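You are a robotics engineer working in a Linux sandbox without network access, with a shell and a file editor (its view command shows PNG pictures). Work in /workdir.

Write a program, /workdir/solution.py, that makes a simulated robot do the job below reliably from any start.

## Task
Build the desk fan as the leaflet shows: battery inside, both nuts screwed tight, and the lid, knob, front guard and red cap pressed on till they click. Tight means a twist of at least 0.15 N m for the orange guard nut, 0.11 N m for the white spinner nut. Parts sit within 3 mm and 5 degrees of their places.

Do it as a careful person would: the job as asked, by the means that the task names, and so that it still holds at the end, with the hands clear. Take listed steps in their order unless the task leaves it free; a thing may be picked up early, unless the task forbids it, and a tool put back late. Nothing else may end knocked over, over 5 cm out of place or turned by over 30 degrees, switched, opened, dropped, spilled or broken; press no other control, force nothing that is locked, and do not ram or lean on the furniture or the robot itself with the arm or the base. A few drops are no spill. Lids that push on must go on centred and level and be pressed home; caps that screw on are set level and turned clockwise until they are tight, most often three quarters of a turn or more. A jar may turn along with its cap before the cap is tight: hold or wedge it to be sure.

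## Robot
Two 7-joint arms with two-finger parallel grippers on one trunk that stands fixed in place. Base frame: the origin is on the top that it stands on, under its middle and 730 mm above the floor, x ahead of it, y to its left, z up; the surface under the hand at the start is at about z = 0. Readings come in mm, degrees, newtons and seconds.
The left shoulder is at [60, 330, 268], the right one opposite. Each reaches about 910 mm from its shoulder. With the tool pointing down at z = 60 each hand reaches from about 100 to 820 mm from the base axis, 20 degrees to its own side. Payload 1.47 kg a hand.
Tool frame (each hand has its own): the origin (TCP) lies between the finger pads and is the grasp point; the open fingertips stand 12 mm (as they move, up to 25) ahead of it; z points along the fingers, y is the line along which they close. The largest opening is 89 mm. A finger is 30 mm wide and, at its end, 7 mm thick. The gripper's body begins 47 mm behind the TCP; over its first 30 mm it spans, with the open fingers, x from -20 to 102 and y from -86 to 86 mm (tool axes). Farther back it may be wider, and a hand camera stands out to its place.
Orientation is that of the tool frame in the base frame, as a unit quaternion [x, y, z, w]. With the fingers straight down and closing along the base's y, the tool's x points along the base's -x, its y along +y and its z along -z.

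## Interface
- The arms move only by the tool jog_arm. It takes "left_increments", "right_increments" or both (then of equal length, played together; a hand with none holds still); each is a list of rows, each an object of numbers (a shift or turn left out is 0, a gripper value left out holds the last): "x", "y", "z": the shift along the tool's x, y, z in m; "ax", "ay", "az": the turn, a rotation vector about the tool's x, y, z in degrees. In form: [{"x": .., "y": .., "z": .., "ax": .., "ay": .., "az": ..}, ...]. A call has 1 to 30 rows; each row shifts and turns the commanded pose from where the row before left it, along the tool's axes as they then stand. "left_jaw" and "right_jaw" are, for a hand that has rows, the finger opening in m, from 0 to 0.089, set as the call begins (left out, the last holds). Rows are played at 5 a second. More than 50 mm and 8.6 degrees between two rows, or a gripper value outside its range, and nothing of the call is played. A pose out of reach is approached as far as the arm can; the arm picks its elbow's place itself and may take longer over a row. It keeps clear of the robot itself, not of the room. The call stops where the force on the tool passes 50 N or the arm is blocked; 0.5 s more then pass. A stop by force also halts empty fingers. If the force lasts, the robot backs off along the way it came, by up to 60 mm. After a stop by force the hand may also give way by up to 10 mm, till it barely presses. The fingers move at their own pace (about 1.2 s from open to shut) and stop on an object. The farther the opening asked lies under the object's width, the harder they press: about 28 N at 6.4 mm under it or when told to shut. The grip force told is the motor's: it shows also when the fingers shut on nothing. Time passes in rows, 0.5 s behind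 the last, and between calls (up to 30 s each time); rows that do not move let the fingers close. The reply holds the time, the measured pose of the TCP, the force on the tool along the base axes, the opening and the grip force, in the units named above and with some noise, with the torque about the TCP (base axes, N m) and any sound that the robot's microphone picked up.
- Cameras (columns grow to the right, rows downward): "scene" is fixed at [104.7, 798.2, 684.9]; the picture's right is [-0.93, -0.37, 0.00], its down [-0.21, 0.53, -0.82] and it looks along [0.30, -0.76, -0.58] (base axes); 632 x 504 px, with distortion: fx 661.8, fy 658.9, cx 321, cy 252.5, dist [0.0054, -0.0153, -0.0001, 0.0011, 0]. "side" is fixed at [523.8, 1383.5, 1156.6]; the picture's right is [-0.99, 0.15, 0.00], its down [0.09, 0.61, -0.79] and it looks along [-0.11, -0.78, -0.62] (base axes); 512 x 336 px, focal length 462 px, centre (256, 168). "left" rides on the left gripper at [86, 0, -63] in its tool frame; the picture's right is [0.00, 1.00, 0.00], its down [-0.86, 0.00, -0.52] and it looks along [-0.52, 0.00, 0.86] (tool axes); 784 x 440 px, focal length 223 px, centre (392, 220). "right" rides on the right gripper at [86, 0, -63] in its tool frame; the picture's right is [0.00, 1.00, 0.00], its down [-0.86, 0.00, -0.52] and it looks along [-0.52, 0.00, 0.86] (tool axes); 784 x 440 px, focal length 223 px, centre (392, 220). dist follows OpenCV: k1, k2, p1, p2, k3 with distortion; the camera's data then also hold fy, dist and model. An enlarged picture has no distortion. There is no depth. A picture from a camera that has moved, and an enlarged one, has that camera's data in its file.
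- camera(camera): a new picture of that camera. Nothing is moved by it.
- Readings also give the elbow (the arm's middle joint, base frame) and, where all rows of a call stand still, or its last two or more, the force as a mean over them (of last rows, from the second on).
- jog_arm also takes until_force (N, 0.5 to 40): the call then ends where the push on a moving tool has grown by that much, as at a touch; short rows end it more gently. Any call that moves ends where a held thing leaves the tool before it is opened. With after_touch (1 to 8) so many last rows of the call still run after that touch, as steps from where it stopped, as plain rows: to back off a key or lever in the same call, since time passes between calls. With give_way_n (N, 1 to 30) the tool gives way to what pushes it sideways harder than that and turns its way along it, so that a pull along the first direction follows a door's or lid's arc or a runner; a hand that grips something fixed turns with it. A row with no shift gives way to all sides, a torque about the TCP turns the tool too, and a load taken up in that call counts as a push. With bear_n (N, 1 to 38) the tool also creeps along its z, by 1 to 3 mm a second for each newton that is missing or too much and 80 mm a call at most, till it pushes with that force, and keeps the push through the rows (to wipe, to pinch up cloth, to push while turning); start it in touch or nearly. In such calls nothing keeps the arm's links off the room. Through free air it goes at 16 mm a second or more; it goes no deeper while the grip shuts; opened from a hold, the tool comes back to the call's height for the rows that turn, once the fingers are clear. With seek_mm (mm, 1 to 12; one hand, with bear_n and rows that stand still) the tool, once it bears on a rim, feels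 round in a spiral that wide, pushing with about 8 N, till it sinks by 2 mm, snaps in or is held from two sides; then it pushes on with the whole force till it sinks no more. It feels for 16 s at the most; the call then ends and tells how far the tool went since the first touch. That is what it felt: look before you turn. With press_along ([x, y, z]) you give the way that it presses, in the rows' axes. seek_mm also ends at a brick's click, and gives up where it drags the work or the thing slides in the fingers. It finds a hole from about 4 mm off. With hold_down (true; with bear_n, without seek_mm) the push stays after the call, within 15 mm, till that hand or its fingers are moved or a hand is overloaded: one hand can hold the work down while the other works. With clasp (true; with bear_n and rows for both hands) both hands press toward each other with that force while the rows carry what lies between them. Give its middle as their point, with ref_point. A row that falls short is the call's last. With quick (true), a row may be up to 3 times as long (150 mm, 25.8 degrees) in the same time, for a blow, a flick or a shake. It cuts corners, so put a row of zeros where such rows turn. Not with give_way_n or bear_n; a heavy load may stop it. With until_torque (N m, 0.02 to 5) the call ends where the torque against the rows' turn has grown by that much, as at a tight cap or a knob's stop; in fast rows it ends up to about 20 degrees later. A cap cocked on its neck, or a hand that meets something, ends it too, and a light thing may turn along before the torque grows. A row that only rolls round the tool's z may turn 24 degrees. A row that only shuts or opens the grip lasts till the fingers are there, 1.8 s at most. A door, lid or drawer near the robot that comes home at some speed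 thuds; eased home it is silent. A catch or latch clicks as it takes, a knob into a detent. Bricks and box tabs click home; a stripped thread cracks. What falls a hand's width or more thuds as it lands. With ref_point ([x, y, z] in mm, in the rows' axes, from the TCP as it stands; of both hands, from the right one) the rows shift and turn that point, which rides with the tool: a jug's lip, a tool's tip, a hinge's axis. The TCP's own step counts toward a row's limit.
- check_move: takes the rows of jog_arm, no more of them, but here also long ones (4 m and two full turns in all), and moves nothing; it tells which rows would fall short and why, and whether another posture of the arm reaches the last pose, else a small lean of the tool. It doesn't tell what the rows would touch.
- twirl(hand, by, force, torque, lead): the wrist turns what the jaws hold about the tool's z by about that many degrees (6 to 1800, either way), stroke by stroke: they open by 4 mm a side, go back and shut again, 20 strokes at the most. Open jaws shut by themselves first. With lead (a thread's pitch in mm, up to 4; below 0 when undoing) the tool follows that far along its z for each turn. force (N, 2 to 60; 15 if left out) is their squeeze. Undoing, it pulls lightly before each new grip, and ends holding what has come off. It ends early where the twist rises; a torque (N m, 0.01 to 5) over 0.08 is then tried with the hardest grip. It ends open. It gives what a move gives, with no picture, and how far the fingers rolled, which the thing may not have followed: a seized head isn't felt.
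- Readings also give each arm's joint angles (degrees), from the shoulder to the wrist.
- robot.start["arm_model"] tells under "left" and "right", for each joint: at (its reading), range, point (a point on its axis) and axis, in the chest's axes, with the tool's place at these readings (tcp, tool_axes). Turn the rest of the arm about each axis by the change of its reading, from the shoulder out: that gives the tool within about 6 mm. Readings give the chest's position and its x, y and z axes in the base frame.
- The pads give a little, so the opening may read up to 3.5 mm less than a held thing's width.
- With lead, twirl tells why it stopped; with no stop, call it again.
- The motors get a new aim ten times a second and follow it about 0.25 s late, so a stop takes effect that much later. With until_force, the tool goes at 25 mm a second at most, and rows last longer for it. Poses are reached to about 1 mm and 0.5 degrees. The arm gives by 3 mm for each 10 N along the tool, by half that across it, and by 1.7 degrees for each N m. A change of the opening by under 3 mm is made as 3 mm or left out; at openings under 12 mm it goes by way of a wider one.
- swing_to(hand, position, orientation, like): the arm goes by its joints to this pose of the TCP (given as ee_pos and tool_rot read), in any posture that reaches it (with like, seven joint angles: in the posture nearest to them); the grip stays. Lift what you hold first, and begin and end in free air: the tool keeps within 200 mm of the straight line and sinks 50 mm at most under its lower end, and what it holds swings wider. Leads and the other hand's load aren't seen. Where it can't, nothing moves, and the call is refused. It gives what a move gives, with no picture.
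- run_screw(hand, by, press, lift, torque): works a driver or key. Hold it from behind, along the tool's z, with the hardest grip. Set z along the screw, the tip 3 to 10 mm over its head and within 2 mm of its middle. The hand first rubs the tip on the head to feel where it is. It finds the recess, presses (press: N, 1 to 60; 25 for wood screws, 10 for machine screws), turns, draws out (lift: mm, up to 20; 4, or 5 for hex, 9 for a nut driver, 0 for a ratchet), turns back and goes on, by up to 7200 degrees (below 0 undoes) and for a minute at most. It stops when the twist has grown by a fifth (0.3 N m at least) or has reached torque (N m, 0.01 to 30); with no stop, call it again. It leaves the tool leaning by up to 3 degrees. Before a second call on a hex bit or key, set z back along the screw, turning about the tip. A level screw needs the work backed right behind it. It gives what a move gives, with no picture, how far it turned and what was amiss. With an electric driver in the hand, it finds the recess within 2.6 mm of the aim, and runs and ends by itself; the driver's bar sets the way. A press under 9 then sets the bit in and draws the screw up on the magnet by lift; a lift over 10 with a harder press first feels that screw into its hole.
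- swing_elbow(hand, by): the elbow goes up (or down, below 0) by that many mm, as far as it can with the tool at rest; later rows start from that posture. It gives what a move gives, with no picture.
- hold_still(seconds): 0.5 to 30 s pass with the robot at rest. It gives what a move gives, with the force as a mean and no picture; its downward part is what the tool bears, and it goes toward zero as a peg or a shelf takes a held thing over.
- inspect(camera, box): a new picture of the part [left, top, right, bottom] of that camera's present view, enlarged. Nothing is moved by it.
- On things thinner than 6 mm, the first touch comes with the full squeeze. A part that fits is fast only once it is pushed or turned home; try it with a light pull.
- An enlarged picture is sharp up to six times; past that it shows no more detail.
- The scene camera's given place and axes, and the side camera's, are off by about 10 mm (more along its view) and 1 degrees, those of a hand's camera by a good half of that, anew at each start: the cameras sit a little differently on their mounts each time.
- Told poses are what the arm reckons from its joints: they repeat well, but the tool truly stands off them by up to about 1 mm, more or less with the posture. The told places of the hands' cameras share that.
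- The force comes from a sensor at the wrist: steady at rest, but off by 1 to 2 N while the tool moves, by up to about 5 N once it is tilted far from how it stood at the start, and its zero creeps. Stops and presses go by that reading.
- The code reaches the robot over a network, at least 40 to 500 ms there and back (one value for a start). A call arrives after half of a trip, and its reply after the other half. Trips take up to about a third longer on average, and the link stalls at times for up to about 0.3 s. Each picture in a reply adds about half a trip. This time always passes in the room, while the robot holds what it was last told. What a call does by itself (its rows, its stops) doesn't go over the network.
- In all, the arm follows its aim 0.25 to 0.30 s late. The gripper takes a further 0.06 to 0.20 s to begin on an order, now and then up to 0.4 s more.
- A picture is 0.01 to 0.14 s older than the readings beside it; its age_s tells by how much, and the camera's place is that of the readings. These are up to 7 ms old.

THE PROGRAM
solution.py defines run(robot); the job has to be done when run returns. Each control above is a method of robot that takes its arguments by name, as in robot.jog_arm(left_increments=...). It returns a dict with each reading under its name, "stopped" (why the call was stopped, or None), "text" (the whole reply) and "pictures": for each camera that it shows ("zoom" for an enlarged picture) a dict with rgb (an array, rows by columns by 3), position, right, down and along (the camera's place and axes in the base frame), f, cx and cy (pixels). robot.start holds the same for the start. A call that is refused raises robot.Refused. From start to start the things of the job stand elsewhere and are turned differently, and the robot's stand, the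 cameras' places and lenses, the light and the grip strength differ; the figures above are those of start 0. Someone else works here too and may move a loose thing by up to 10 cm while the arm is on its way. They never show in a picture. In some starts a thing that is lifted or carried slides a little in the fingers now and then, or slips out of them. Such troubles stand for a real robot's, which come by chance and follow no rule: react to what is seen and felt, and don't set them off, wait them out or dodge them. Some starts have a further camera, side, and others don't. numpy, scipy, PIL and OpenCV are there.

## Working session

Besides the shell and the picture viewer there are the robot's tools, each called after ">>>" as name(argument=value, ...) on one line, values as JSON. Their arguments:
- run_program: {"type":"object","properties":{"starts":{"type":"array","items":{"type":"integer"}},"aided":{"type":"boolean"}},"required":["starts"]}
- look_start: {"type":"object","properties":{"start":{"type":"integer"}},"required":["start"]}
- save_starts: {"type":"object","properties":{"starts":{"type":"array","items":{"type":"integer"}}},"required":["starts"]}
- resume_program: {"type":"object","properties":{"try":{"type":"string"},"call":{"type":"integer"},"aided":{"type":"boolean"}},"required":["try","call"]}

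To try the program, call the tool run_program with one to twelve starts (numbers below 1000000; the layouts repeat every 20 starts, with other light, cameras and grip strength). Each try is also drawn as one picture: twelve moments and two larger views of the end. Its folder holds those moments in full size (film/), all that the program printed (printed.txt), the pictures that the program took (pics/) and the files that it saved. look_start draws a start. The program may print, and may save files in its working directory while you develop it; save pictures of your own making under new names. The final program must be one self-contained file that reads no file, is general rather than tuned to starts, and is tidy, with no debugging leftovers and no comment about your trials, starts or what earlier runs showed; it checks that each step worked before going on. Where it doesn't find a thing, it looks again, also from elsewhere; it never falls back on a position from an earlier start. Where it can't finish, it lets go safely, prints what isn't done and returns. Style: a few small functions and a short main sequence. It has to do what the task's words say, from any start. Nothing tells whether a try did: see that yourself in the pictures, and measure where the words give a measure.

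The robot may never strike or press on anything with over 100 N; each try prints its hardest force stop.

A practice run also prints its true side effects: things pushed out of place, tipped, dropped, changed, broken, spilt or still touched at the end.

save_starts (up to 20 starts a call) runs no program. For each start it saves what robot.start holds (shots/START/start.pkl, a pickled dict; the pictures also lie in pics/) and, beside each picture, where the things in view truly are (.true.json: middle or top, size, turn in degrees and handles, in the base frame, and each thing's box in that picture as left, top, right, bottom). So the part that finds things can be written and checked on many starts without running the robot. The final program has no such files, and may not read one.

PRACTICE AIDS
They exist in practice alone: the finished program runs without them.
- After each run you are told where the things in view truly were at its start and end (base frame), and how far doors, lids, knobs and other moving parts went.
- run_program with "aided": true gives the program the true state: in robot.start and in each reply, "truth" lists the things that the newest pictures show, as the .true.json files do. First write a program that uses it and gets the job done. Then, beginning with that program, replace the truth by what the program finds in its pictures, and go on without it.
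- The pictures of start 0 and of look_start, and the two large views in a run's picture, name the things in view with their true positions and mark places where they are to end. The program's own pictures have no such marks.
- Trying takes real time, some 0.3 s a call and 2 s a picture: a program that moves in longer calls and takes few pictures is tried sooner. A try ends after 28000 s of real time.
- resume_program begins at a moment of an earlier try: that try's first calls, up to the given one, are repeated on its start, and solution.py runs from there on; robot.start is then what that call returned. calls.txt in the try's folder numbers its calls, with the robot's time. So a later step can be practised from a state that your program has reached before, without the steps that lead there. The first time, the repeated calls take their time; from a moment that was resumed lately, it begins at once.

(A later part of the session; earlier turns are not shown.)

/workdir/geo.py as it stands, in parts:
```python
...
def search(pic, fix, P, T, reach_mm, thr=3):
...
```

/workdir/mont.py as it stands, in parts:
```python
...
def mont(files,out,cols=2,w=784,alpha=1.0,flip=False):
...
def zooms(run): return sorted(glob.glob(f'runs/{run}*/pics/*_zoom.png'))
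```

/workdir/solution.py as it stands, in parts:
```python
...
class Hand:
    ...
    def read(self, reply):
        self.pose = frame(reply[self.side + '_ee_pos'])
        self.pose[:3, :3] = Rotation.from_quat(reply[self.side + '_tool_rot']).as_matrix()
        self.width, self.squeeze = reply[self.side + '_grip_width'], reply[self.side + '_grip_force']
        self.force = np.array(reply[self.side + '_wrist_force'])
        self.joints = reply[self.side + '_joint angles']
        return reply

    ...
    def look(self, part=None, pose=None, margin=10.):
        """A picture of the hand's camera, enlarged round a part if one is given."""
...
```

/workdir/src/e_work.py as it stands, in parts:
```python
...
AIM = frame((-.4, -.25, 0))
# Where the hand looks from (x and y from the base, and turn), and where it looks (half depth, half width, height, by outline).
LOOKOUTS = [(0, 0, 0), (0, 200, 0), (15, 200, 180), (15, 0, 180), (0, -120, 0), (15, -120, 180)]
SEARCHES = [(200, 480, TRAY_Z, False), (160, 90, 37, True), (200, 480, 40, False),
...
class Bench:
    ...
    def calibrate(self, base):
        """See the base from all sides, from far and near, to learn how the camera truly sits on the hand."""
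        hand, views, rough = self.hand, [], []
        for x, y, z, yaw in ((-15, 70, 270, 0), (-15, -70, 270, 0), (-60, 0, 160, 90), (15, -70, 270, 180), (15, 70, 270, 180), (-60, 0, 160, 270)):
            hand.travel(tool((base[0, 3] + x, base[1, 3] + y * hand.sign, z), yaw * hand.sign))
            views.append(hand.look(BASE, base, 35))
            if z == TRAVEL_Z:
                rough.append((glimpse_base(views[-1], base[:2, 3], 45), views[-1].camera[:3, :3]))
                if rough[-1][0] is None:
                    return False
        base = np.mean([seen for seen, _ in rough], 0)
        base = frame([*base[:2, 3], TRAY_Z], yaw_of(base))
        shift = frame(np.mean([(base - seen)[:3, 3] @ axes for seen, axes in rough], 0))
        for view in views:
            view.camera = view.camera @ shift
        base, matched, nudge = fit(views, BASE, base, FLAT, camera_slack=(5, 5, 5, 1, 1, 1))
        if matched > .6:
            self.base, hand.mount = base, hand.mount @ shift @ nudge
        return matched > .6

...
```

```bash
cd /workdir && sed -n 118,150p src/e_work.py; echo ------; cat src/z_debug.py
```

```text
        base = np.mean([seen for seen, _ in rough], 0)
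        base = frame([*base[:2, 3], TRAY_Z], yaw_of(base))
        shift = frame(np.mean([(base - seen)[:3, 3] @ axes for seen, axes in rough], 0))
        for view in views:
            view.camera = view.camera @ shift
        base, matched, nudge = fit(views, BASE, base, FLAT, camera_slack=(5, 5, 5, 1, 1, 1))
        if matched > .6:
            self.base, hand.mount = base, hand.mount @ shift @ nudge
        return matched > .6

    def survey(self):
        for hand in self.hands:
            self.use(hand)
            glimpses = (glimpse_base(view, (350, 0), (130, 400)) for view in self.lookouts())
            if not any(self.calibrate(base) for base in glimpses if base is not None):
                raise Unfinished('the base was not found')
        for part in PARTS:
            self.find(part)
        self.homes = dict(self.places)

    def visible(self, part, pose):
        """Only the battery's top shows once it is down in its bay."""
        sunk = part is BATTERY and norm((pose - self.seat(part))[:2, 3]) < 15 and pose[2, 3] < 35
        return SUNK_BATTERY if sunk else part

    def settled(self, pose):
        """A part that seems to be near the tray or the table is taken to lie on it."""
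        floor = TRAY_Z * slab(*TRAY)(*(inv(self.base) @ pose)[:2, 3])
        return raised(pose, floor - pose[2, 3]) if pose[2, 3] < floor + 8 else pose

    def measure(self, part, guess, holder=None):
        """A part's pose in a new picture."""
        part = self.visible(part, guess)
------


# ================================================================ DEBUG (not in the final build)
import pickle, time as _time
np.set_printoptions(precision=2, suppress=True, linewidth=220)
_LOG = open('log.txt', 'w')
_N = {'call': 0, 'pic': 0, 'clock': 0}
def log(*a):
    print(f"[{_N['call']:3d} {_N['clock']:5.0f}s]", *a, file=_LOG, flush=True)
def ps(T):
    r = Rotation.from_matrix((T @ inv(frame(yaw=yaw_of(T))))[:3, :3]).as_rotvec(degrees=True)
    return f"{T[:3, 3]} yaw {yaw_of(T):.1f} tilt {r[:2]}"
class _Robot:
    def __init__(s, r): s._r = r; s.start = r.start; s.Refused = r.Refused
    def __getattr__(s, name):
        f = getattr(s._r, name)
        def call(**k):
            _N['call'] += 1
            try: rep = f(**k)
            except s._r.Refused as e:
                log('REFUSED', name, e); raise
            if 'clock' in rep:
                _N['clock'] = rep['clock']
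                side = k.get('hand') or ('left' if 'left_increments' in k else 'right')
                std = ('clock', 'left_', 'right_', 'chest', 'left joints', 'right joints')
                extra = [l for l in rep['text'].split('\n') if not l.startswith(std) and l != rep['stopped']]
                opts = {a: (round(b, 4) if isinstance(b, float) else b) for a, b in k.items() if 'increments' not in a}
                T = np.eye(4); T[:3, :3] = Rotation.from_quat(rep[side + '_tool_rot']).as_matrix()
                log(name[:5], side[0], opts or '', '->', rep[side + '_ee_pos'], f"y{yaw_of(T @ FINGERS_DOWN):.1f} t{tilt_of(T @ FINGERS_DOWN):.1f} j {[round(rep[side + '_joint angles'][i]) for i in (1, 3, 6)]} el {[round(e) for e in rep[side + '_elbow']]}", 'w', rep[side + '_grip_width'], rep[side + '_grip_force'],
                    'F', rep[side + '_wrist_force'], 'M', rep[side + '_torque'], (rep['stopped'] or '').replace('the force on the tool changed by as much as was asked', 'TOUCH').split('; the commanded')[0], extra or '')
            if rep.get('truth'): _N['truth'] = rep['truth']
            return rep
        return call
_NOTES = []
def note(v, part, guess, pose, q, kind, **more):
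    im = np.ascontiguousarray(v.rgb[:, :, ::-1].astype(np.uint8))
    pts, target, across, found = trace(v, part, pose, .7, np.eye(4))
    if len(pts):
        uv, sc = v.project(apply(pose, pts))
        ok = found & (abs(((uv - target) * across).sum(1) / sc) < .5)
        for (u, w), o in zip(uv, ok): cv2.circle(im, (int(u * 8), int(w * 8)), 12, (0, 255, 0) if o else (255, 0, 255), -1, cv2.LINE_AA, 3)
    name = part.name
    cv2.imwrite(f"c{_N['call']:03d}_{name.replace(' ', '')}.jpg", im, [cv2.IMWRITE_JPEG_QUALITY, 80])
    key = {'red cap': 'red centre', 'base': 'fan base', 'battery': 'battery pack', 'lid': 'battery lid'}.get(name, name)
    tr = [(t['centre'], t['yaw'], t['tilt']) for t in _N.get('truth', []) if key in t['name']]
    log("  ", kind, name, len(part.quarters) or '', ps(pose), f'q {q:.2f}', 'moved', pose[:3, 3] - guess[:3, 3], *(['T', *tr[0]] if tr else []))
    _NOTES.append(dict(call=_N['call'], kind=kind, part=name, quarters=len(part.quarters), sunk=part is SUNK_BATTERY, shut=part is SHUT_BASE, guess=guess, pose=pose, q=q, truth=tr[0] if tr else None, **more))
    pickle.dump(_NOTES, open('notes.pkl', 'wb'))
def _after(owner, name):
    def deco(hook):
        old = owner[name] if isinstance(owner, dict) else getattr(owner, name)
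        def new(*a, **k):
            r = old(*a, **k); hook(r, *a, **k); return r
        owner.__setitem__(name, new) if isinstance(owner, dict) else setattr(owner, name, new)
    return deco
_CAMS = {}
@_after(Hand, 'look')
def _(v, self, *a, **k):
    _CAMS[_N['call']] = (self.side, v.camera, self.pose.copy(), self.width)
    pickle.dump(_CAMS, open('cams.pkl', 'wb'))
@_after(globals(), 'explain')
def _(r, v, part, guess, holder=None): note(v[-1], part, guess, r[0], r[1], 'confirm' if len(v) > 1 else 'fit' if holder is None else 'held')
@_after(globals(), 'best_fit')
def _(r, v, part, guesses, slack, reach=4.):
    if slack is FLAT: note(v, part, guesses[0], r[0], r[1], 'sight')
    if slack is LEVEL: log('   posture', part.name, len(part.quarters), ps(r[0]), f'q {r[1]:.2f}')
@_after(globals(), 'fit')
def _(r, views, part, *a, **k):
    if len(views) > 2: log('calibrated', part.name, ps(r[0]), f'q {r[1]:.2f}')
@_after(Bench, 'seated')
def _(r, b, part, above): log('seat', (b.places[part.name] - b.seat(part))[:3, 3], round(tilt_of(b.places[part.name]), 1))
@_after(Bench, 'best_grasp')
def _(g, b, part, **k): log('grasp', ps(b.places[part.name] @ g @ FINGERS_DOWN), 'room', round(clearance(b.places[part.name] @ g, part.width + 14, b.obstacles(part)), 1))
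@_after(Bench, 'find')
def _(r, b, part): log('FOUND', part.name, len(r.quarters), ps(b.places[part.name]))
@_after(Bench, 'stand_up')
def _(r, b, part): log('RIGHTED', part.name, len(part.quarters))
def _setback(self, why): log('setback', why); _N['why'] = why
Setback.__init__ = _setback
_STATE = None
def checkpoint(b, recovering=False):
    st = dict(base=b.base, places=b.places, homes=b.homes, fitted=[p.name for p in b.fitted], active=b.hands.index(b.hand), held=b.held, recovering=recovering,
              hands=[(h.told_mount, h.mount, {k: (v if k != 'rgb' else v.shape) for k, v in h.lens.items() if k in ('rgb', 'f', 'cx', 'cy')}) for h in b.hands], call=_N['call'])
    pickle.dump(st, open(f"state_{_N['call']}.pkl", 'wb'))
    log('CHECKPOINT', _N['call'])
_init, _survey, _build, _recover = Bench.__init__, Bench.survey, Bench.build, Bench.recover
def _init2(b, robot):
    if not _STATE: return _init(b, robot)
    import base64
    st = pickle.loads(base64.b64decode(_STATE))
    b.hands = []
    rep = robot._r.hold_still(seconds=.5); _N['call'] = st['call'] + 1
    for side, (told, mount, lens) in zip(('left', 'right'), st['hands']):
        h = Hand.__new__(Hand); h.robot, h.side, h.sign, h.clicks = robot, side, 1 if side == 'left' else -1, 0
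        h.shoulder = SHOULDER * (1, h.sign); h.read(rep); h.told_mount, h.mount, h.lens = told, mount, dict(lens, rgb=np.zeros(lens['rgb'], np.uint8)); b.hands.append(h)
    b.base, b.hand, b.held = st['base'], b.hands[st['active']], st.get('held')
    b.places, b.homes, _N['recovering'] = st['places'], st['homes'], st.get('recovering')
    b.fitted = [p for p in PARTS if p.name in st.get('fitted', [])]
def _build2(b, part):
    if part in b.fitted: return
    checkpoint(b); log('=====', part.name)
    if _N.pop('recovering', None):
        with suppress(Setback): _recover(b, part)
    _build(b, part)
def _recover2(b, part):
    log('SETBACK', _N.pop('why', 'no click')); checkpoint(b, True); _recover(b, part)
Bench.__init__, Bench.survey, Bench.build, Bench.recover = _init2, lambda b: _STATE or _survey(b), _build2, _recover2
_run = run
def run(robot):
    t = _time.time()
    try: _run(_Robot(robot))
    finally: log('END real', round(_time.time() - t))
```

```bash
cd /workdir && cp -r src src_v7 && python3 - <<'E'
p='src/a_geom.py'
s=open(p).read()
doc='''"""Build the desk fan.

Each hand first learns from the fan's base how its camera sits. The parts are found by their colour and plan, and located by
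fitting their edges to enlarged pictures. In the leaflet's order each part is then picked up, measured in the fingers, lowered
onto its seat by feel, and pressed till it clicks or screwed tight. A step that fails its check is taken up again from a new look.
"""
'''
if not s.startswith('"""'):
    open(p,'w').write(doc+s)
E
./build.sh e_work.py nodebug
python3 - <<'E'
import ast,re,collections
src=open('/workdir/solution.py').read()
t=ast.parse(src)
names=collections.Counter(re.findall(r'[A-Za-z_]\w*',src))
for n in ast.walk(t):
    if isinstance(n,(ast.FunctionDef,ast.ClassDef)) and names[n.name]<2: print('unused',n.name)
for n in t.body:
    if isinstance(n,ast.Assign):
        for tg in n.targets:
            for x in ast.walk(tg):
                if isinstance(x,ast.Name) and names[x.id]<2: print('unused',x.id)
print(max(len(l) for l in src.split('\n')), [i+1 for i,l in enumerate(src.split('\n')) if len(l)>140])
print(sorted(((n.end_lineno-n.lineno+1,n.name) for n in ast.walk(t) if isinstance(n,ast.FunctionDef)),reverse=True)[:10])
print([l for l in src.split('\n') if re.search(r'open\(|pickle|truth|print\(|log\(',l)])
E
```

```text
944 ../solution.py
unused run
148 [624]
[(33, 'fit'), (30, 'trace'), (24, 'spot'), (24, 'set_on'), (23, 'move'), (21, 'build'), (19, 'look'), (19, 'calibrate'), (18, 'stand_up'), (17, 'recover')]
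['    shade = np.log(rgb.mean(2) + 10)', '        print(f\'Not done: {", ".join(part.name for part in PARTS if part not in bench.fitted)}, because {why}.\')']
```

```bash
cd /workdir && python3 - <<'E'
p='src/e_work.py'
s=open(p).read()
old="""        for x, y, z, yaw in ((-15, 70, 270, 0), (-15, -70, 270, 0), (-60, 0, 160, 90), (15, -70, 270, 180), (15, 70, 270, 180), (-60, 0, 160, 270)):
"""
new="""        for x, y, z, yaw in VANTAGES:
"""
assert old in s
s=s.replace(old,new)
old="""# Where the hand looks from (x and y from the base, and turn), and where it looks (half depth, half width, height, by outline).
"""
new="""# Where the hand stands to calibrate its camera: x and y from the base, height and turn.
VANTAGES = [(-15, 70, 270, 0), (-15, -70, 270, 0), (-60, 0, 160, 90), (15, -70, 270, 180), (15, 70, 270, 180), (-60, 0, 160, 270)]
# Where it searches from (x and y from the base, and turn), and where it looks (half depth, half width, height, by outline).
"""
assert old in s
s=s.replace(old,new)
open(p,'w').write(s)
E
./build.sh e_work.py nodebug; cp solution.py solution_final1.py; head -12 solution.py; tail -14 solution.py
```

```text
946 ../solution.py
"""Build the desk fan.

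Each hand first learns from the fan's base how its camera sits. The parts are found by their colour and plan, and located by
fitting their edges to enlarged pictures. In the leaflet's order each part is then picked up, measured in the fingers, lowered
onto its seat by feel, and pressed till it clicks or screwed tight. A step that fails its check is taken up again from a new look.
"""
from contextlib import suppress
from dataclasses import dataclass, replace

import cv2
import numpy as np
from scipy.optimize import least_squares
        raise Unfinished(f'the {part.name} could not be fitted')


def run(robot):
    bench = Bench(robot)
    try:
        bench.survey()
        for part in PARTS:
            bench.build(part)
            bench.fitted.append(part)
    except (Unfinished, Setback) as why:
        print(f'Not done: {", ".join(part.name for part in PARTS if part not in bench.fitted)}, because {why}.')
    with suppress(Setback):
        bench.hand.park()
```

>>> run_program(starts=[66,67,68,69,70,71,72,73,74,75,76,77])

```text
start 66: the program ran to its end; ended at 1188 s after 472 calls; force stops 0; side effects: fan badge is still touched; picture: runs/036_start66/film.png
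truly, at the start (base frame, mm): desk fan base middle [334.0, -50.0, 85.0], turned -90.0 degrees; green battery pack middle [439.0, 85.0, 14.0], turned 0.0 degrees; white rear guard middle [418.0, 232.0, 24.0], turned -90.0 degrees; blue fan blade middle [290.0, 111.0, 15.0], turned -120.0 degrees; grey battery lid middle [274.0, -202.0, 14.0], turned -90.0 degrees; yellow speed knob middle [264.0, -290.0, 13.0], turned -90.0 degrees; orange guard nut middle [374.0, -185.0, 11.0], turned -90.0 degrees; white spinner nut middle [449.0, -185.0, 15.0], turned -90.0 degrees; blue rimmed front guard middle [416.0, -332.0, 33.0], turned -90.0 degrees; red centre cap middle [264.0, -360.0, 13.0], turned -90.0 degrees; black parts tray middle [364.0, -50.0, 4.0], turned -90.0 degrees; mailer leaflet middle [613.0, -130.0, 783.0], turned -90.0 degrees
truly, at the end (base frame, mm): desk fan base middle [335.0, -49.0, 85.0], turned -90.0 degrees; green battery pack middle [274.0, -28.0, 23.0], turned -90.0 degrees; white rear guard middle [403.0, -50.0, 129.0], turned -119.0 degrees; blue fan blade middle [394.0, -42.0, 143.0], turned 139.0 degrees; grey battery lid middle [273.0, -27.0, 43.0], turned -90.0 degrees; yellow speed knob middle [273.0, -101.0, 47.0], turned -60.0 degrees; orange guard nut middle [402.0, -50.0, 119.0], turned 36.0 degrees; white spinner nut middle [402.0, -50.0, 164.0], turned 17.0 degrees; blue rimmed front guard middle [403.0, -50.0, 171.0], turned -46.0 degrees; red centre cap middle [-16.0, -380.0, 19.0], turned 89.0 degrees; fan leaflet middle [633.0, 198.0, 133.0], turned -91.0 degrees
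Not done: red cap, because the red cap was not found.

start 67: the program ran to its end; ended at 872 s after 306 calls; force stops 0; side effects: fan cell is still touched; picture: runs/036_start67/film.png
truly, at the start (base frame, mm): desk fan base middle [284.0, 0.0, 85.0], turned -90.0 degrees; green battery pack middle [389.0, 135.0, 14.0], turned 0.0 degrees; white rear guard middle [368.0, 282.0, 24.0], turned -90.0 degrees; blue fan blade middle [240.0, 161.0, 15.0], turned -120.0 degrees; grey battery lid middle [224.0, -152.0, 14.0], turned -90.0 degrees; yellow speed knob middle [214.0, -240.0, 13.0], turned -90.0 degrees; orange guard nut middle [324.0, -135.0, 11.0], turned -90.0 degrees; white spinner nut middle [399.0, -135.0, 15.0], turned -90.0 degrees; blue rimmed front guard middle [366.0, -282.0, 33.0], turned -90.0 degrees; red centre cap middle [214.0, -310.0, 13.0], turned -90.0 degrees; black parts tray middle [314.0, 0.0, 4.0], turned -90.0 degrees; fan leaflet middle [581.0, 305.0, 133.0], turned -91.0 degrees
truly, at the end (base frame, mm): desk fan base middle [284.0, 0.0, 85.0], turned -90.0 degrees; green battery pack middle [318.0, 421.0, 272.0], turned -180.0 degrees; white rear guard middle [368.0, 282.0, 24.0], turned -90.0 degrees; blue fan blade middle [240.0, 161.0, 15.0], turned -120.0 degrees; grey battery lid middle [224.0, -152.0, 14.0], turned -90.0 degrees; yellow speed knob middle [214.0, -240.0, 13.0], turned -90.0 degrees; orange guard nut middle [324.0, -135.0, 11.0], turned -90.0 degrees; white spinner nut middle [399.0, -135.0, 15.0], turned -90.0 degrees; blue rimmed front guard middle [366.0, -282.0, 33.0], turned -90.0 degrees; red centre cap middle [214.0, -310.0, 13.0], turned -90.0 degrees; fan leaflet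 middle [581.0, 305.0, 133.0], turned -91.0 degrees
Not done: battery, lid, knob, rear guard, guard nut, blade, spinner nut, front guard, red cap, because the battery was not found.

start 68: the program ran to its end; ended at 1466 s after 595 calls; force stops 0; side effects: none; picture: runs/036_start68/film.png
truly, at the start (base frame, mm): desk fan base middle [284.0, -100.0, 85.0], turned -90.0 degrees; green battery pack middle [389.0, 35.0, 14.0], turned 0.0 degrees; white rear guard middle [368.0, 182.0, 24.0], turned -90.0 degrees; blue fan blade middle [240.0, 61.0, 15.0], turned -120.0 degrees; grey battery lid middle [224.0, -252.0, 14.0], turned -90.0 degrees; yellow speed knob middle [214.0, -340.0, 13.0], turned -90.0 degrees; orange guard nut middle [324.0, -235.0, 11.0], turned -90.0 degrees; white spinner nut middle [399.0, -235.0, 15.0], turned -90.0 degrees; blue rimmed front guard middle [366.0, -382.0, 33.0], turned -90.0 degrees; red centre cap middle [229.0, -429.0, 13.0], turned 1.0 degrees; black parts tray middle [314.0, -100.0, 4.0], turned -90.0 degrees; fan leaflet middle [583.0, 220.0, 133.0], turned -91.0 degrees
truly, at the end (base frame, mm): desk fan base middle [285.0, -99.0, 85.0], turned -90.0 degrees; green battery pack middle [223.0, -77.0, 23.0], turned -90.0 degrees; white rear guard middle [352.0, -98.0, 129.0], turned -124.0 degrees; blue fan blade middle [363.0, -94.0, 143.0], turned 29.0 degrees; grey battery lid middle [224.0, -77.0, 43.0], turned -90.0 degrees; yellow speed knob middle [224.0, -151.0, 47.0], turned -25.0 degrees; orange guard nut middle [353.0, -99.0, 119.0], turned 47.0 degrees; white spinner nut middle [353.0, -99.0, 164.0], turned 18.0 degrees; blue rimmed front guard middle [352.0, -98.0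, 171.0], turned -29.0 degrees; red centre cap middle [352.0, -98.0, 201.0], turned 17.0 degrees; fan leaflet middle [583.0, 220.0, 133.0], turned -91.0 degrees; black parts tray middle [315.0, -99.0, 4.0], turned -90.0 degrees

start 69: the program ran to its end; ended at 1080 s after 404 calls; force stops 0; side effects: none; picture: runs/036_start69/film.png
truly, at the start (base frame, mm): desk fan base middle [284.0, 0.0, 85.0], turned -90.0 degrees; green battery pack middle [389.0, 135.0, 14.0], turned 0.0 degrees; white rear guard middle [368.0, 282.0, 24.0], turned -90.0 degrees; blue fan blade middle [240.0, 161.0, 15.0], turned -120.0 degrees; grey battery lid middle [224.0, -152.0, 14.0], turned -90.0 degrees; yellow speed knob middle [214.0, -240.0, 13.0], turned -90.0 degrees; orange guard nut middle [324.0, -135.0, 11.0], turned -90.0 degrees; white spinner nut middle [399.0, -135.0, 15.0], turned -90.0 degrees; blue rimmed front guard middle [366.0, -282.0, 33.0], turned -90.0 degrees; red centre cap middle [214.0, -310.0, 13.0], turned -90.0 degrees; fan leaflet middle [583.0, 340.0, 133.0], turned -90.0 degrees; black parts tray middle [314.0, 0.0, 4.0], turned -90.0 degrees
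truly, at the end (base frame, mm): desk fan base middle [284.0, 0.0, 85.0], turned -90.0 degrees; green battery pack middle [222.0, 22.0, 23.0], turned -90.0 degrees; white rear guard middle [351.0, -1.0, 129.0], turned -121.0 degrees; blue fan blade middle [342.0, 5.0, 143.0], turned 149.0 degrees; grey battery lid middle [223.0, 22.0, 43.0], turned -90.0 degrees; yellow speed knob middle [222.0, -52.0, 47.0], turned -15.0 degrees; orange guard nut middle [351.0, -1.0, 119.0], turned 27.0 degrees; white spinner nut middle [351.0, -1.0, 164.0], turned 15.0 degrees; blue rimmed front guard middle [351.0, -1.0, 171.0], turned -61.0 degrees; red centre cap middle [351.0, -1.0, 201.0], turned -60.0 degrees; fan leaflet middle [583.0, 340.0, 133.0], turned -90.0 degrees

start 70: the program ran to its end; ended at 1154 s after 416 calls; force stops 0; side effects: none; picture: runs/036_start70/film.png
truly, at the start (base frame, mm): desk fan base middle [284.0, 0.0, 85.0], turned -90.0 degrees; green battery pack middle [389.0, 135.0, 14.0], turned 0.0 degrees; white rear guard middle [368.0, 282.0, 24.0], turned -90.0 degrees; blue fan blade middle [240.0, 161.0, 15.0], turned -120.0 degrees; grey battery lid middle [224.0, -152.0, 14.0], turned -90.0 degrees; yellow speed knob middle [214.0, -240.0, 13.0], turned -90.0 degrees; orange guard nut middle [324.0, -135.0, 11.0], turned -90.0 degrees; white spinner nut middle [399.0, -135.0, 15.0], turned -90.0 degrees; blue rimmed front guard middle [366.0, -282.0, 33.0], turned -90.0 degrees; red centre cap middle [214.0, -310.0, 13.0], turned -90.0 degrees; black parts tray middle [314.0, 0.0, 4.0], turned -90.0 degrees; fan leaflet middle [580.0, 322.0, 133.0], turned -90.0 degrees; mailer leaflet middle [563.0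, -80.0, 783.0], turned -90.0 degrees
truly, at the end (base frame, mm): desk fan base middle [284.0, 2.0, 85.0], turned -90.0 degrees; green battery pack middle [223.0, 24.0, 23.0], turned -90.0 degrees; white rear guard middle [351.0, 1.0, 129.0], turned -121.0 degrees; blue fan blade middle [361.0, 8.0, 143.0], turned 39.0 degrees; grey battery lid middle [223.0, 24.0, 43.0], turned -90.0 degrees; yellow speed knob middle [223.0, -50.0, 47.0], turned -45.0 degrees; orange guard nut middle [352.0, 2.0, 119.0], turned 30.0 degrees; white spinner nut middle [352.0, 2.0, 164.0], turned 17.0 degrees; blue rimmed front guard middle [351.0, 1.0, 171.0], turned -60.0 degrees; red centre cap middle [351.0, 1.0, 201.0], turned -60.0 degrees; fan leaflet middle [580.0, 322.0, 133.0], turned -90.0 degrees

start 71: the program ran to its end; ended at 1076 s after 418 calls; force stops 0; side effects: none; picture: runs/036_start71/film.png
truly, at the start (base frame, mm): desk fan base middle [334.0, -100.0, 85.0], turned -90.0 degrees; green battery pack middle [439.0, 35.0, 14.0], turned 0.0 degrees; white rear guard middle [418.0, 182.0, 24.0], turned -90.0 degrees; blue fan blade middle [290.0, 61.0, 15.0], turned -120.0 degrees; grey battery lid middle [274.0, -252.0, 14.0], turned -90.0 degrees; yellow speed knob middle [264.0, -340.0, 13.0], turned -90.0 degrees; orange guard nut middle [374.0, -235.0, 11.0], turned -90.0 degrees; white spinner nut middle [449.0, -235.0, 15.0], turned -90.0 degrees; blue rimmed front guard middle [416.0, -382.0, 33.0], turned -90.0 degrees; red centre cap middle [264.0, -410.0, 13.0], turned -90.0 degrees; fan leaflet middle [631.0, 210.0, 133.0], turned -90.0 degrees; black parts tray middle [364.0, -100.0, 4.0], turned -90.0 degrees
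truly, at the end (base frame, mm): desk fan base middle [335.0, -100.0, 85.0], turned -90.0 degrees; green battery pack middle [274.0, -77.0, 23.0], turned -90.0 degrees; white rear guard middle [402.0, -101.0, 129.0], turned -124.0 degrees; blue fan blade middle [412.0, -94.0, 143.0], turned 38.0 degrees; grey battery lid middle [274.0, -78.0, 43.0], turned -90.0 degrees; yellow speed knob middle [273.0, -152.0, 47.0], turned -60.0 degrees; orange guard nut middle [403.0, -101.0, 119.0], turned 50.0 degrees; white spinner nut middle [403.0, -101.0, 164.0], turned 12.0 degrees; blue rimmed front guard middle [402.0, -101.0, 171.0], turned -44.0 degrees; red centre cap middle [402.0, -101.0, 201.0], turned -60.0 degrees; fan leaflet middle [631.0, 210.0, 133.0], turned -90.0 degrees; black parts tray middle [364.0, -100.0, 4.0], turned -90.0 degrees
truly, parts that move: green mailer right front ear turns from 90 (shut) to 0 (open) degrees: -0 at the start, -0 to -0 on the way, -0 at the end; green mailer front wall turns from 90 (shut) to 0 (open) degrees: 0 at the start, 0 to 0 on the way, 0 at the end; green mailer left front ear turns from 90 (shut) to 0 (open) degrees: -0 at the start, -0 to -0 on the way, -0 at the end

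start 72: the program ran to its end; ended at 1110 s after 431 calls; force stops 0; side effects: none; picture: runs/036_start72/film.png
truly, at the start (base frame, mm): desk fan base middle [284.0, 0.0, 85.0], turned -90.0 degrees; green battery pack middle [389.0, 135.0, 14.0], turned 0.0 degrees; white rear guard middle [368.0, 282.0, 24.0], turned -90.0 degrees; blue fan blade middle [240.0, 161.0, 15.0], turned -120.0 degrees; grey battery lid middle [224.0, -152.0, 14.0], turned -90.0 degrees; yellow speed knob middle [214.0, -240.0, 13.0], turned -90.0 degrees; orange guard nut middle [324.0, -135.0, 11.0], turned -90.0 degrees; white spinner nut middle [399.0, -135.0, 15.0], turned -90.0 degrees; blue rimmed front guard middle [366.0, -282.0, 33.0], turned -90.0 degrees; red centre cap middle [214.0, -310.0, 13.0], turned -90.0 degrees; black parts tray middle [314.0, 0.0, 4.0], turned -90.0 degrees; fan leaflet middle [581.0, 310.0, 133.0], turned -90.0 degrees
truly, at the end (base frame, mm): desk fan base middle [285.0, 1.0, 85.0], turned -90.0 degrees; green battery pack middle [223.0, 24.0, 23.0], turned -90.0 degrees; white rear guard middle [353.0, 0.0, 129.0], turned -106.0 degrees; blue fan blade middle [361.0, 8.0, 143.0], turned 44.0 degrees; grey battery lid middle [223.0, 23.0, 43.0], turned -90.0 degrees; yellow speed knob middle [223.0, -51.0, 47.0], turned -45.0 degrees; orange guard nut middle [352.0, 1.0, 119.0], turned 36.0 degrees; white spinner nut middle [352.0, 1.0, 164.0], turned 16.0 degrees; blue rimmed front guard middle [353.0, 0.0, 171.0], turned -60.0 degrees; red centre cap middle [353.0, 0.0, 201.0], turned -105.0 degrees; fan leaflet middle [581.0, 310.0, 133.0], turned -90.0 degrees

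start 73: the program ran to its end; ended at 1070 s after 408 calls; force stops 0; side effects: none; picture: runs/036_start73/film.png
truly, at the start (base frame, mm): desk fan base middle [334.0, -100.0, 85.0], turned -90.0 degrees; green battery pack middle [439.0, 35.0, 14.0], turned 0.0 degrees; white rear guard middle [418.0, 182.0, 24.0], turned -90.0 degrees; blue fan blade middle [290.0, 61.0, 15.0], turned -120.0 degrees; grey battery lid middle [274.0, -252.0, 14.0], turned -90.0 degrees; yellow speed knob middle [264.0, -340.0, 13.0], turned -90.0 degrees; orange guard nut middle [374.0, -235.0, 11.0], turned -90.0 degrees; white spinner nut middle [449.0, -235.0, 15.0], turned -90.0 degrees; blue rimmed front guard middle [416.0, -382.0, 33.0], turned -90.0 degrees; red centre cap middle [264.0, -410.0, 13.0], turned -90.0 degrees; black parts tray middle [364.0, -100.0, 4.0], turned -90.0 degrees; fan leaflet middle [631.0, 210.0, 133.0], turned -90.0 degrees
truly, at the end (base frame, mm): desk fan base middle [335.0, -100.0, 85.0], turned -90.0 degrees; green battery pack middle [273.0, -78.0, 23.0], turned -90.0 degrees; white rear guard middle [401.0, -100.0, 129.0], turned -121.0 degrees; blue fan blade middle [395.0, -92.0, 143.0], turned 140.0 degrees; grey battery lid middle [273.0, -77.0, 43.0], turned -90.0 degrees; yellow speed knob middle [273.0, -151.0, 47.0], turned -4.0 degrees; orange guard nut middle [402.0, -100.0, 119.0], turned -7.0 degrees; white spinner nut middle [402.0, -100.0, 164.0], turned 17.0 degrees; blue rimmed front guard middle [401.0, -100.0, 171.0], turned -45.0 degrees; red centre cap middle [401.0, -100.0, 201.0], turned -63.0 degrees; fan leaflet middle [631.0, 210.0, 133.0], turned -90.0 degrees; black parts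 tray middle [365.0, -100.0, 4.0], turned -90.0 degrees

start 74: the program ran to its end; ended at 1089 s after 420 calls; force stops 0; side effects: none; picture: runs/036_start74/film.png
truly, at the start (base frame, mm): desk fan base middle [284.0, 0.0, 85.0], turned -90.0 degrees; green battery pack middle [389.0, 135.0, 14.0], turned 0.0 degrees; white rear guard middle [368.0, 282.0, 24.0], turned -90.0 degrees; blue fan blade middle [240.0, 161.0, 15.0], turned -120.0 degrees; grey battery lid middle [224.0, -152.0, 14.0], turned -90.0 degrees; yellow speed knob middle [214.0, -240.0, 13.0], turned -90.0 degrees; orange guard nut middle [324.0, -135.0, 11.0], turned -90.0 degrees; white spinner nut middle [399.0, -135.0, 15.0], turned -90.0 degrees; blue rimmed front guard middle [366.0, -282.0, 33.0], turned -90.0 degrees; red centre cap middle [214.0, -310.0, 13.0], turned -90.0 degrees; black parts tray middle [314.0, 0.0, 4.0], turned -90.0 degrees; fan leaflet middle [581.0, 310.0, 133.0], turned -90.0 degrees
truly, at the end (base frame, mm): desk fan base middle [285.0, 0.0, 85.0], turned -91.0 degrees; green battery pack middle [224.0, 23.0, 23.0], turned -91.0 degrees; white rear guard middle [353.0, 0.0, 129.0], turned -139.0 degrees; blue fan blade middle [344.0, 6.0, 143.0], turned 144.0 degrees; grey battery lid middle [224.0, 23.0, 43.0], turned -91.0 degrees; yellow speed knob middle [223.0, -51.0, 47.0], turned -48.0 degrees; orange guard nut middle [352.0, -1.0, 119.0], turned 73.0 degrees; white spinner nut middle [352.0, -1.0, 164.0], turned 13.0 degrees; blue rimmed front guard middle [353.0, 0.0, 171.0], turned -61.0 degrees; red centre cap middle [353.0, 0.0, 201.0], turned -60.0 degrees; fan leaflet middle [581.0, 310.0, 133.0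], turned -90.0 degrees

start 75: the program ran to its end; ended at 1079 s after 430 calls; force stops 0; side effects: none; picture: runs/036_start75/film.png
truly, at the start (base frame, mm): desk fan base middle [284.0, 0.0, 85.0], turned -90.0 degrees; green battery pack middle [389.0, 135.0, 14.0], turned 0.0 degrees; white rear guard middle [368.0, 282.0, 24.0], turned -90.0 degrees; blue fan blade middle [240.0, 161.0, 15.0], turned -120.0 degrees; grey battery lid middle [224.0, -152.0, 14.0], turned -90.0 degrees; yellow speed knob middle [214.0, -240.0, 13.0], turned -90.0 degrees; orange guard nut middle [324.0, -135.0, 11.0], turned -90.0 degrees; white spinner nut middle [399.0, -135.0, 15.0], turned -90.0 degrees; blue rimmed front guard middle [366.0, -282.0, 33.0], turned -90.0 degrees; red centre cap middle [214.0, -310.0, 13.0], turned -90.0 degrees; fan leaflet middle [581.0, 310.0, 133.0], turned -90.0 degrees; black parts tray middle [314.0, 0.0, 4.0], turned -90.0 degrees
truly, at the end (base frame, mm): desk fan base middle [284.0, 1.0, 85.0], turned -89.0 degrees; green battery pack middle [222.0, 23.0, 23.0], turned -89.0 degrees; white rear guard middle [351.0, 1.0, 129.0], turned -106.0 degrees; blue fan blade middle [343.0, 10.0, 143.0], turned 137.0 degrees; grey battery lid middle [222.0, 22.0, 43.0], turned -89.0 degrees; yellow speed knob middle [223.0, -52.0, 47.0], turned -44.0 degrees; orange guard nut middle [351.0, 1.0, 119.0], turned 29.0 degrees; white spinner nut middle [351.0, 1.0, 164.0], turned 16.0 degrees; blue rimmed front guard middle [351.0, 1.0, 171.0], turned -61.0 degrees; red centre cap middle [351.0, 1.0, 201.0], turned -59.0 degrees; fan leaflet middle [581.0, 310.0, 133.0], turned -90.0 degrees

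start 76: the program ran to its end; ended at 1103 s after 420 calls; force stops 0; side effects: none; picture: runs/036_start76/film.png
truly, at the start (base frame, mm): desk fan base middle [284.0, 0.0, 85.0], turned -90.0 degrees; green battery pack middle [389.0, 135.0, 14.0], turned 0.0 degrees; white rear guard middle [368.0, 282.0, 24.0], turned -90.0 degrees; blue fan blade middle [240.0, 161.0, 15.0], turned -120.0 degrees; grey battery lid middle [224.0, -152.0, 14.0], turned -90.0 degrees; yellow speed knob middle [214.0, -240.0, 13.0], turned -90.0 degrees; orange guard nut middle [324.0, -135.0, 11.0], turned -90.0 degrees; white spinner nut middle [399.0, -135.0, 15.0], turned -90.0 degrees; blue rimmed front guard middle [366.0, -282.0, 33.0], turned -90.0 degrees; red centre cap middle [214.0, -310.0, 13.0], turned -90.0 degrees; black parts tray middle [314.0, 0.0, 4.0], turned -90.0 degrees; fan leaflet middle [581.0, 310.0, 133.0], turned -90.0 degrees
truly, at the end (base frame, mm): desk fan base middle [284.0, 0.0, 85.0], turned -90.0 degrees; green battery pack middle [223.0, 21.0, 23.0], turned -90.0 degrees; white rear guard middle [352.0, -1.0, 129.0], turned -104.0 degrees; blue fan blade middle [362.0, 6.0, 143.0], turned 35.0 degrees; grey battery lid middle [223.0, 22.0, 43.0], turned -90.0 degrees; yellow speed knob middle [223.0, -52.0, 47.0], turned -47.0 degrees; orange guard nut middle [352.0, 0.0, 119.0], turned 28.0 degrees; white spinner nut middle [352.0, 0.0, 164.0], turned 17.0 degrees; blue rimmed front guard middle [352.0, -1.0, 171.0], turned -60.0 degrees; red centre cap middle [352.0, -1.0, 201.0], turned -45.0 degrees; fan leaflet middle [581.0, 310.0, 133.0], turned -90.0 degrees

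start 77: the program ran to its end; ended at 1137 s after 419 calls; force stops 0; side effects: none; picture: runs/036_start77/film.png
truly, at the start (base frame, mm): desk fan base middle [284.0, 0.0, 85.0], turned -90.0 degrees; green battery pack middle [389.0, 135.0, 14.0], turned 0.0 degrees; white rear guard middle [368.0, 282.0, 24.0], turned -90.0 degrees; blue fan blade middle [240.0, 161.0, 15.0], turned -120.0 degrees; grey battery lid middle [224.0, -152.0, 14.0], turned -90.0 degrees; yellow speed knob middle [214.0, -240.0, 13.0], turned -90.0 degrees; orange guard nut middle [324.0, -135.0, 11.0], turned -90.0 degrees; white spinner nut middle [399.0, -135.0, 15.0], turned -90.0 degrees; blue rimmed front guard middle [366.0, -282.0, 33.0], turned -90.0 degrees; red centre cap middle [214.0, -310.0, 13.0], turned -90.0 degrees; fan leaflet middle [581.0, 310.0, 133.0], turned -90.0 degrees; black parts tray middle [314.0, 0.0, 4.0], turned -90.0 degrees
truly, at the end (base frame, mm): desk fan base middle [284.0, 0.0, 85.0], turned -90.0 degrees; green battery pack middle [223.0, 23.0, 23.0], turned -90.0 degrees; white rear guard middle [351.0, 0.0, 129.0], turned -107.0 degrees; blue fan blade middle [346.0, 9.0, 143.0], turned 127.0 degrees; grey battery lid middle [223.0, 23.0, 43.0], turned -90.0 degrees; yellow speed knob middle [222.0, -51.0, 47.0], turned -46.0 degrees; orange guard nut middle [352.0, 0.0, 119.0], turned 27.0 degrees; white spinner nut middle [352.0, 0.0, 164.0], turned 59.0 degrees; blue rimmed front guard middle [351.0, 0.0, 171.0], turned -60.0 degrees; red centre cap middle [351.0, 0.0, 201.0], turned -60.0 degrees; fan leaflet middle [581.0, 310.0, 133.0], turned -90.0 degrees
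```

View /workdir/runs/036_start67/film.png

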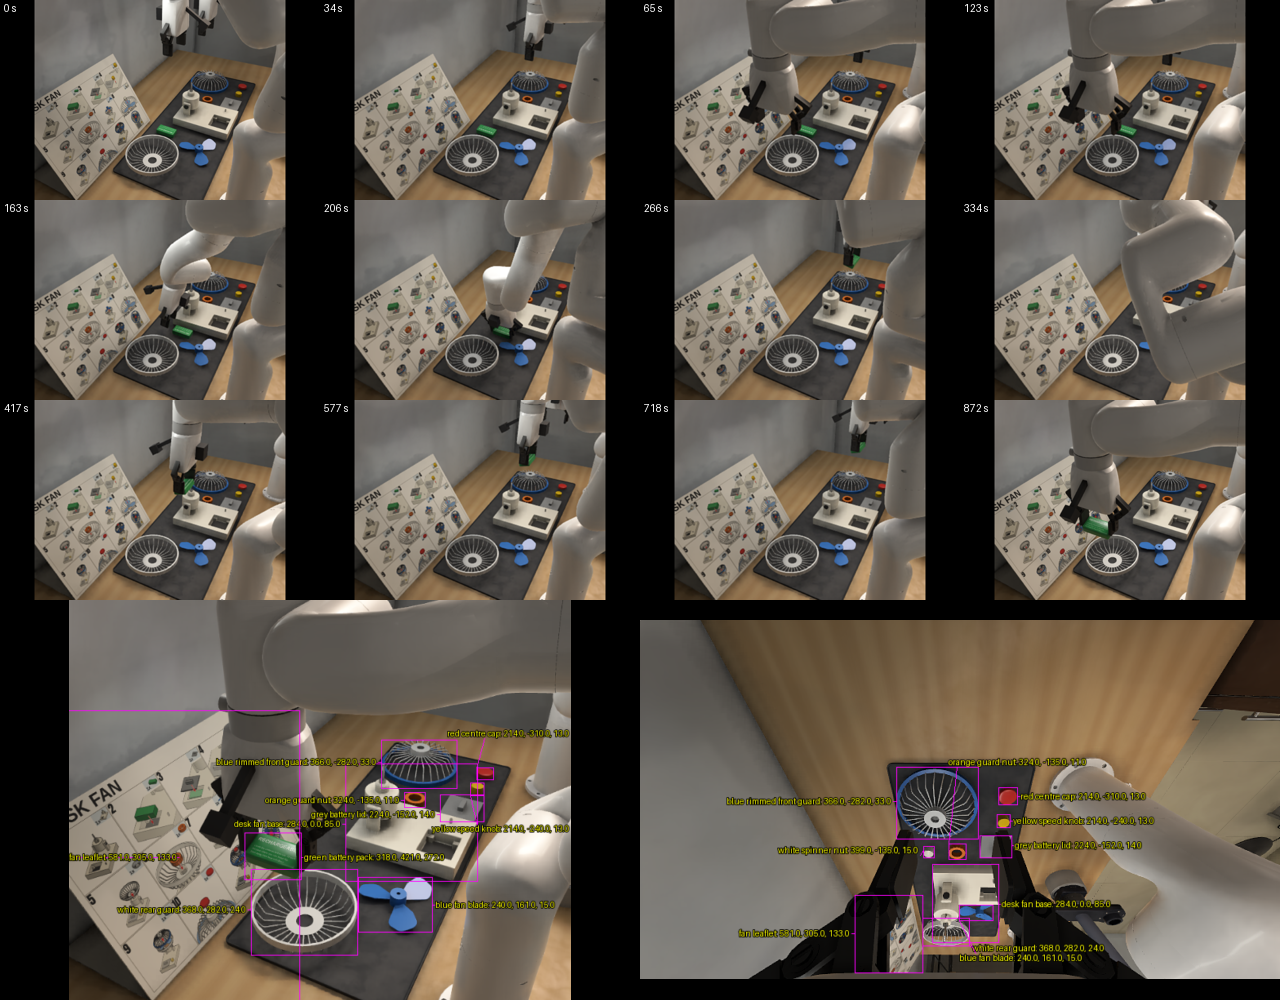

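```bash
cd /workdir; ls runs/036_start67 runs/036_start67/pics | head -30; sed -n 75,135p runs/036_start67/calls.txt | cut -c1-260
```

```text
runs/036_start67:
calls.txt
film
film.png
pics
printed.txt
solution.py

runs/036_start67/pics:
000_left.json
000_left.png
000_right.json
000_right.png
000_scene.json
000_scene.png
000_side.json
000_side.png
005_zoom.json
005_zoom.png
008_zoom.json
008_zoom.png
010_zoom.json
010_zoom.png
014_zoom.json
014_zoom.png
018_zoom.json
018_zoom.png
020_zoom.json
020_zoom.png
024_zoom.json
75 167.3 s jog_arm
76 169.2 s jog_arm
77 171.1 s jog_arm
78 171.4 s inspect
79 176.7 s jog_arm
80 183.0 s jog_arm
81 183.3 s inspect
82 184.4 s inspect
83 187.5 s inspect
84 188.4 s inspect
85 192.8 s jog_arm
86 195.4 s jog_arm
87 195.8 s inspect
88 199.1 s jog_arm
89 202.3 s jog_arm
90 202.6 s inspect
91 206.1 s jog_arm
92 207.2 s jog_arm
93 209.1 s jog_arm
94 210.3 s swing_elbow
95 212.8 s jog_arm
96 214.7 s jog_arm
97 216.6 s jog_arm
98 217.0 s inspect
99 222.5 s jog_arm
100 226.8 s jog_arm
101 227.1 s inspect
102 228.3 s inspect
103 232.4 s inspect
104 236.1 s inspect
105 241.4 s inspect
106 243.0 s inspect
107 244.6 s inspect
108 249.8 s inspect
109 253.6 s inspect
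110 257.8 s inspect
111 262.1 s inspect
112 266.3 s inspect
113 271.6 s inspect
114 278.4 s inspect
115 283.6 s inspect
116 287.9 s inspect
117 292.4 s inspect
118 298.3 s inspect
119 300.6 s jog_arm
120 300.9 s inspect
121 303.2 s jog_arm
122 304.5 s inspect
123 309.9 s inspect
124 312.2 s jog_arm
125 312.5 s inspect
126 314.8 s jog_arm
127 317.0 s inspect
128 321.3 s inspect
129 327.9 s jog_arm
130 328.2 s inspect
131 329.5 s inspect
132 334.0 s inspect
133 338.9 s inspect
134 343.9 s inspect
135 345.7 s inspect
```

```bash
cd /workdir && cat mont.py; sed -n 55,76p runs/036_start67/calls.txt | tr '\n' ';'; ls runs/036_start67/pics/*.png | sed -n 22,42p | tr '\n' ' '
```

```text
import sys,cv2,numpy as np,glob,os
def mont(files,out,cols=2,w=784,alpha=1.0,flip=False):
    ims=[]
    for f in files:
        im=cv2.imread(f) if isinstance(f,str) else f
        if flip: im=im[::-1,::-1]
        h=int(w*440/784)
        s=min(w/im.shape[1],h/im.shape[0])
        im=cv2.resize(im,(int(im.shape[1]*s),int(im.shape[0]*s)),interpolation=cv2.INTER_AREA)
        c=np.zeros((h,w,3),np.uint8); c[:im.shape[0],:im.shape[1]]=cv2.convertScaleAbs(im,alpha=alpha)
        if isinstance(f,str): cv2.putText(c,os.path.basename(f)[:-4],(5,18),0,0.6,(0,255,255),2)
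        ims.append(c)
    while len(ims)%cols: ims.append(np.zeros_like(ims[0]))
    cv2.imwrite(out,np.vstack([np.hstack(ims[i:i+cols]) for i in range(0,len(ims),cols)]))
def zooms(run): return sorted(glob.glob(f'runs/{run}*/pics/*_zoom.png'))
55 126.6 s inspect;56 127.1 s inspect;57 129.4 s jog_arm;58 129.7 s inspect;59 130.5 s inspect;60 132.8 s jog_arm;61 133.2 s inspect;62 133.7 s inspect;63 139.6 s jog_arm;64 139.9 s inspect;65 140.5 s inspect;66 142.8 s jog_arm;67 143.2 s inspect;68 143.7 s inspect;69 154.0 s jog_arm;70 156.2 s jog_arm;71 160.0 s jog_arm;72 162.7 s jog_arm;73 163.0 s inspect;74 164.8 s swing_elbow;75 167.3 s jog_arm;76 169.2 s jog_arm;runs/036_start67/pics/060_zoom.png runs/036_start67/pics/062_zoom.png runs/036_start67/pics/063_zoom.png runs/036_start67/pics/066_zoom.png runs/036_start67/pics/067_zoom.png runs/036_start67/pics/069_zoom.png runs/036_start67/pics/070_zoom.png runs/036_start67/pics/072_zoom.png runs/036_start67/pics/074_zoom.png runs/036_start67/pics/076_zoom.png runs/036_start67/pics/077_zoom.png runs/036_start67/pics/080_zoom.png runs/036_start67/pics/081_zoom.png runs/036_start67/pics/083_zoom.png runs/036_start67/pics/084_zoom.png runs/036_start67/pics/091_zoom.png runs/036_start67/pics/096_zoom.png runs/036_start67/pics/101_zoom.png runs/036_start67/pics/102_zoom.png runs/036_start67/pics/103_zoom.png runs/036_start67/pics/104_zoom.png 
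```

View /workdir/runs/036_start66/film.png

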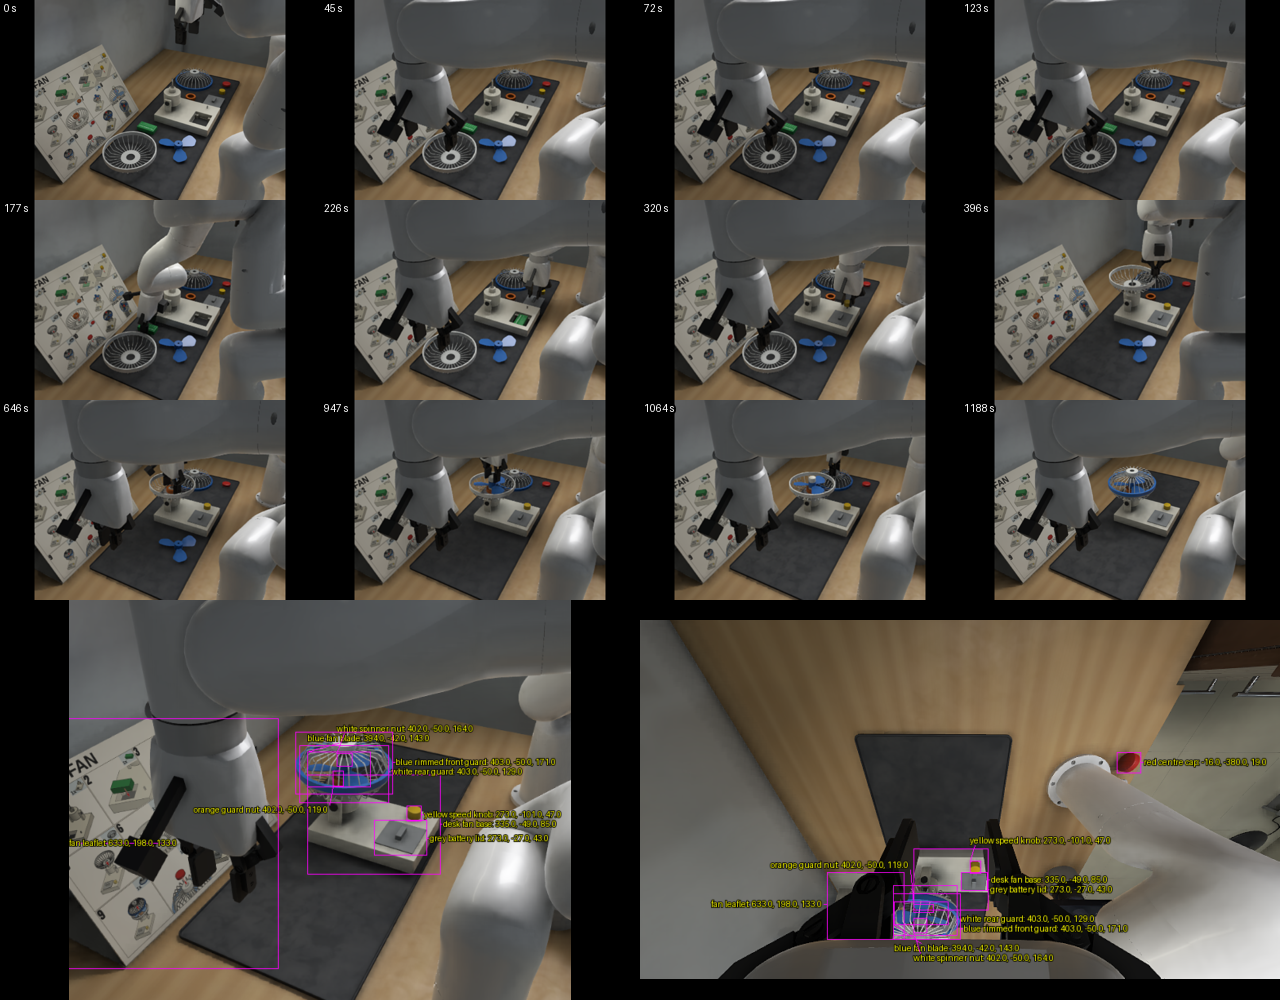

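```bash
cd /workdir && python3 - <<'E'
from mont import *
z=zooms('036_start67')
import re
calls=[l.split() for l in open('runs/036_start67/calls.txt')]
ins=[c for c in calls if c[-1]=='inspect']
print(len(z),len(ins))
for f,c in list(zip(z,ins))[24:42]: print(f[-12:],c[:2],end=' | ')
mont(z[27:39],'m.png',cols=3,w=520)
E
```

```text
209 209
072_zoom.png ['58', '129.7'] | 074_zoom.png ['59', '130.5'] | 076_zoom.png ['61', '133.2'] | 077_zoom.png ['62', '133.7'] | 080_zoom.png ['64', '139.9'] | 081_zoom.png ['65', '140.5'] | 083_zoom.png ['67', '143.2'] | 084_zoom.png ['68', '143.7'] | 091_zoom.png ['73', '163.0'] | 096_zoom.png ['78', '171.4'] | 101_zoom.png ['81', '183.3'] | 102_zoom.png ['82', '184.4'] | 103_zoom.png ['83', '187.5'] | 104_zoom.png ['84', '188.4'] | 108_zoom.png ['87', '195.8'] | 111_zoom.png ['90', '202.6'] | 120_zoom.png ['98', '217.0'] | 124_zoom.png ['101', '227.1'] | 
```

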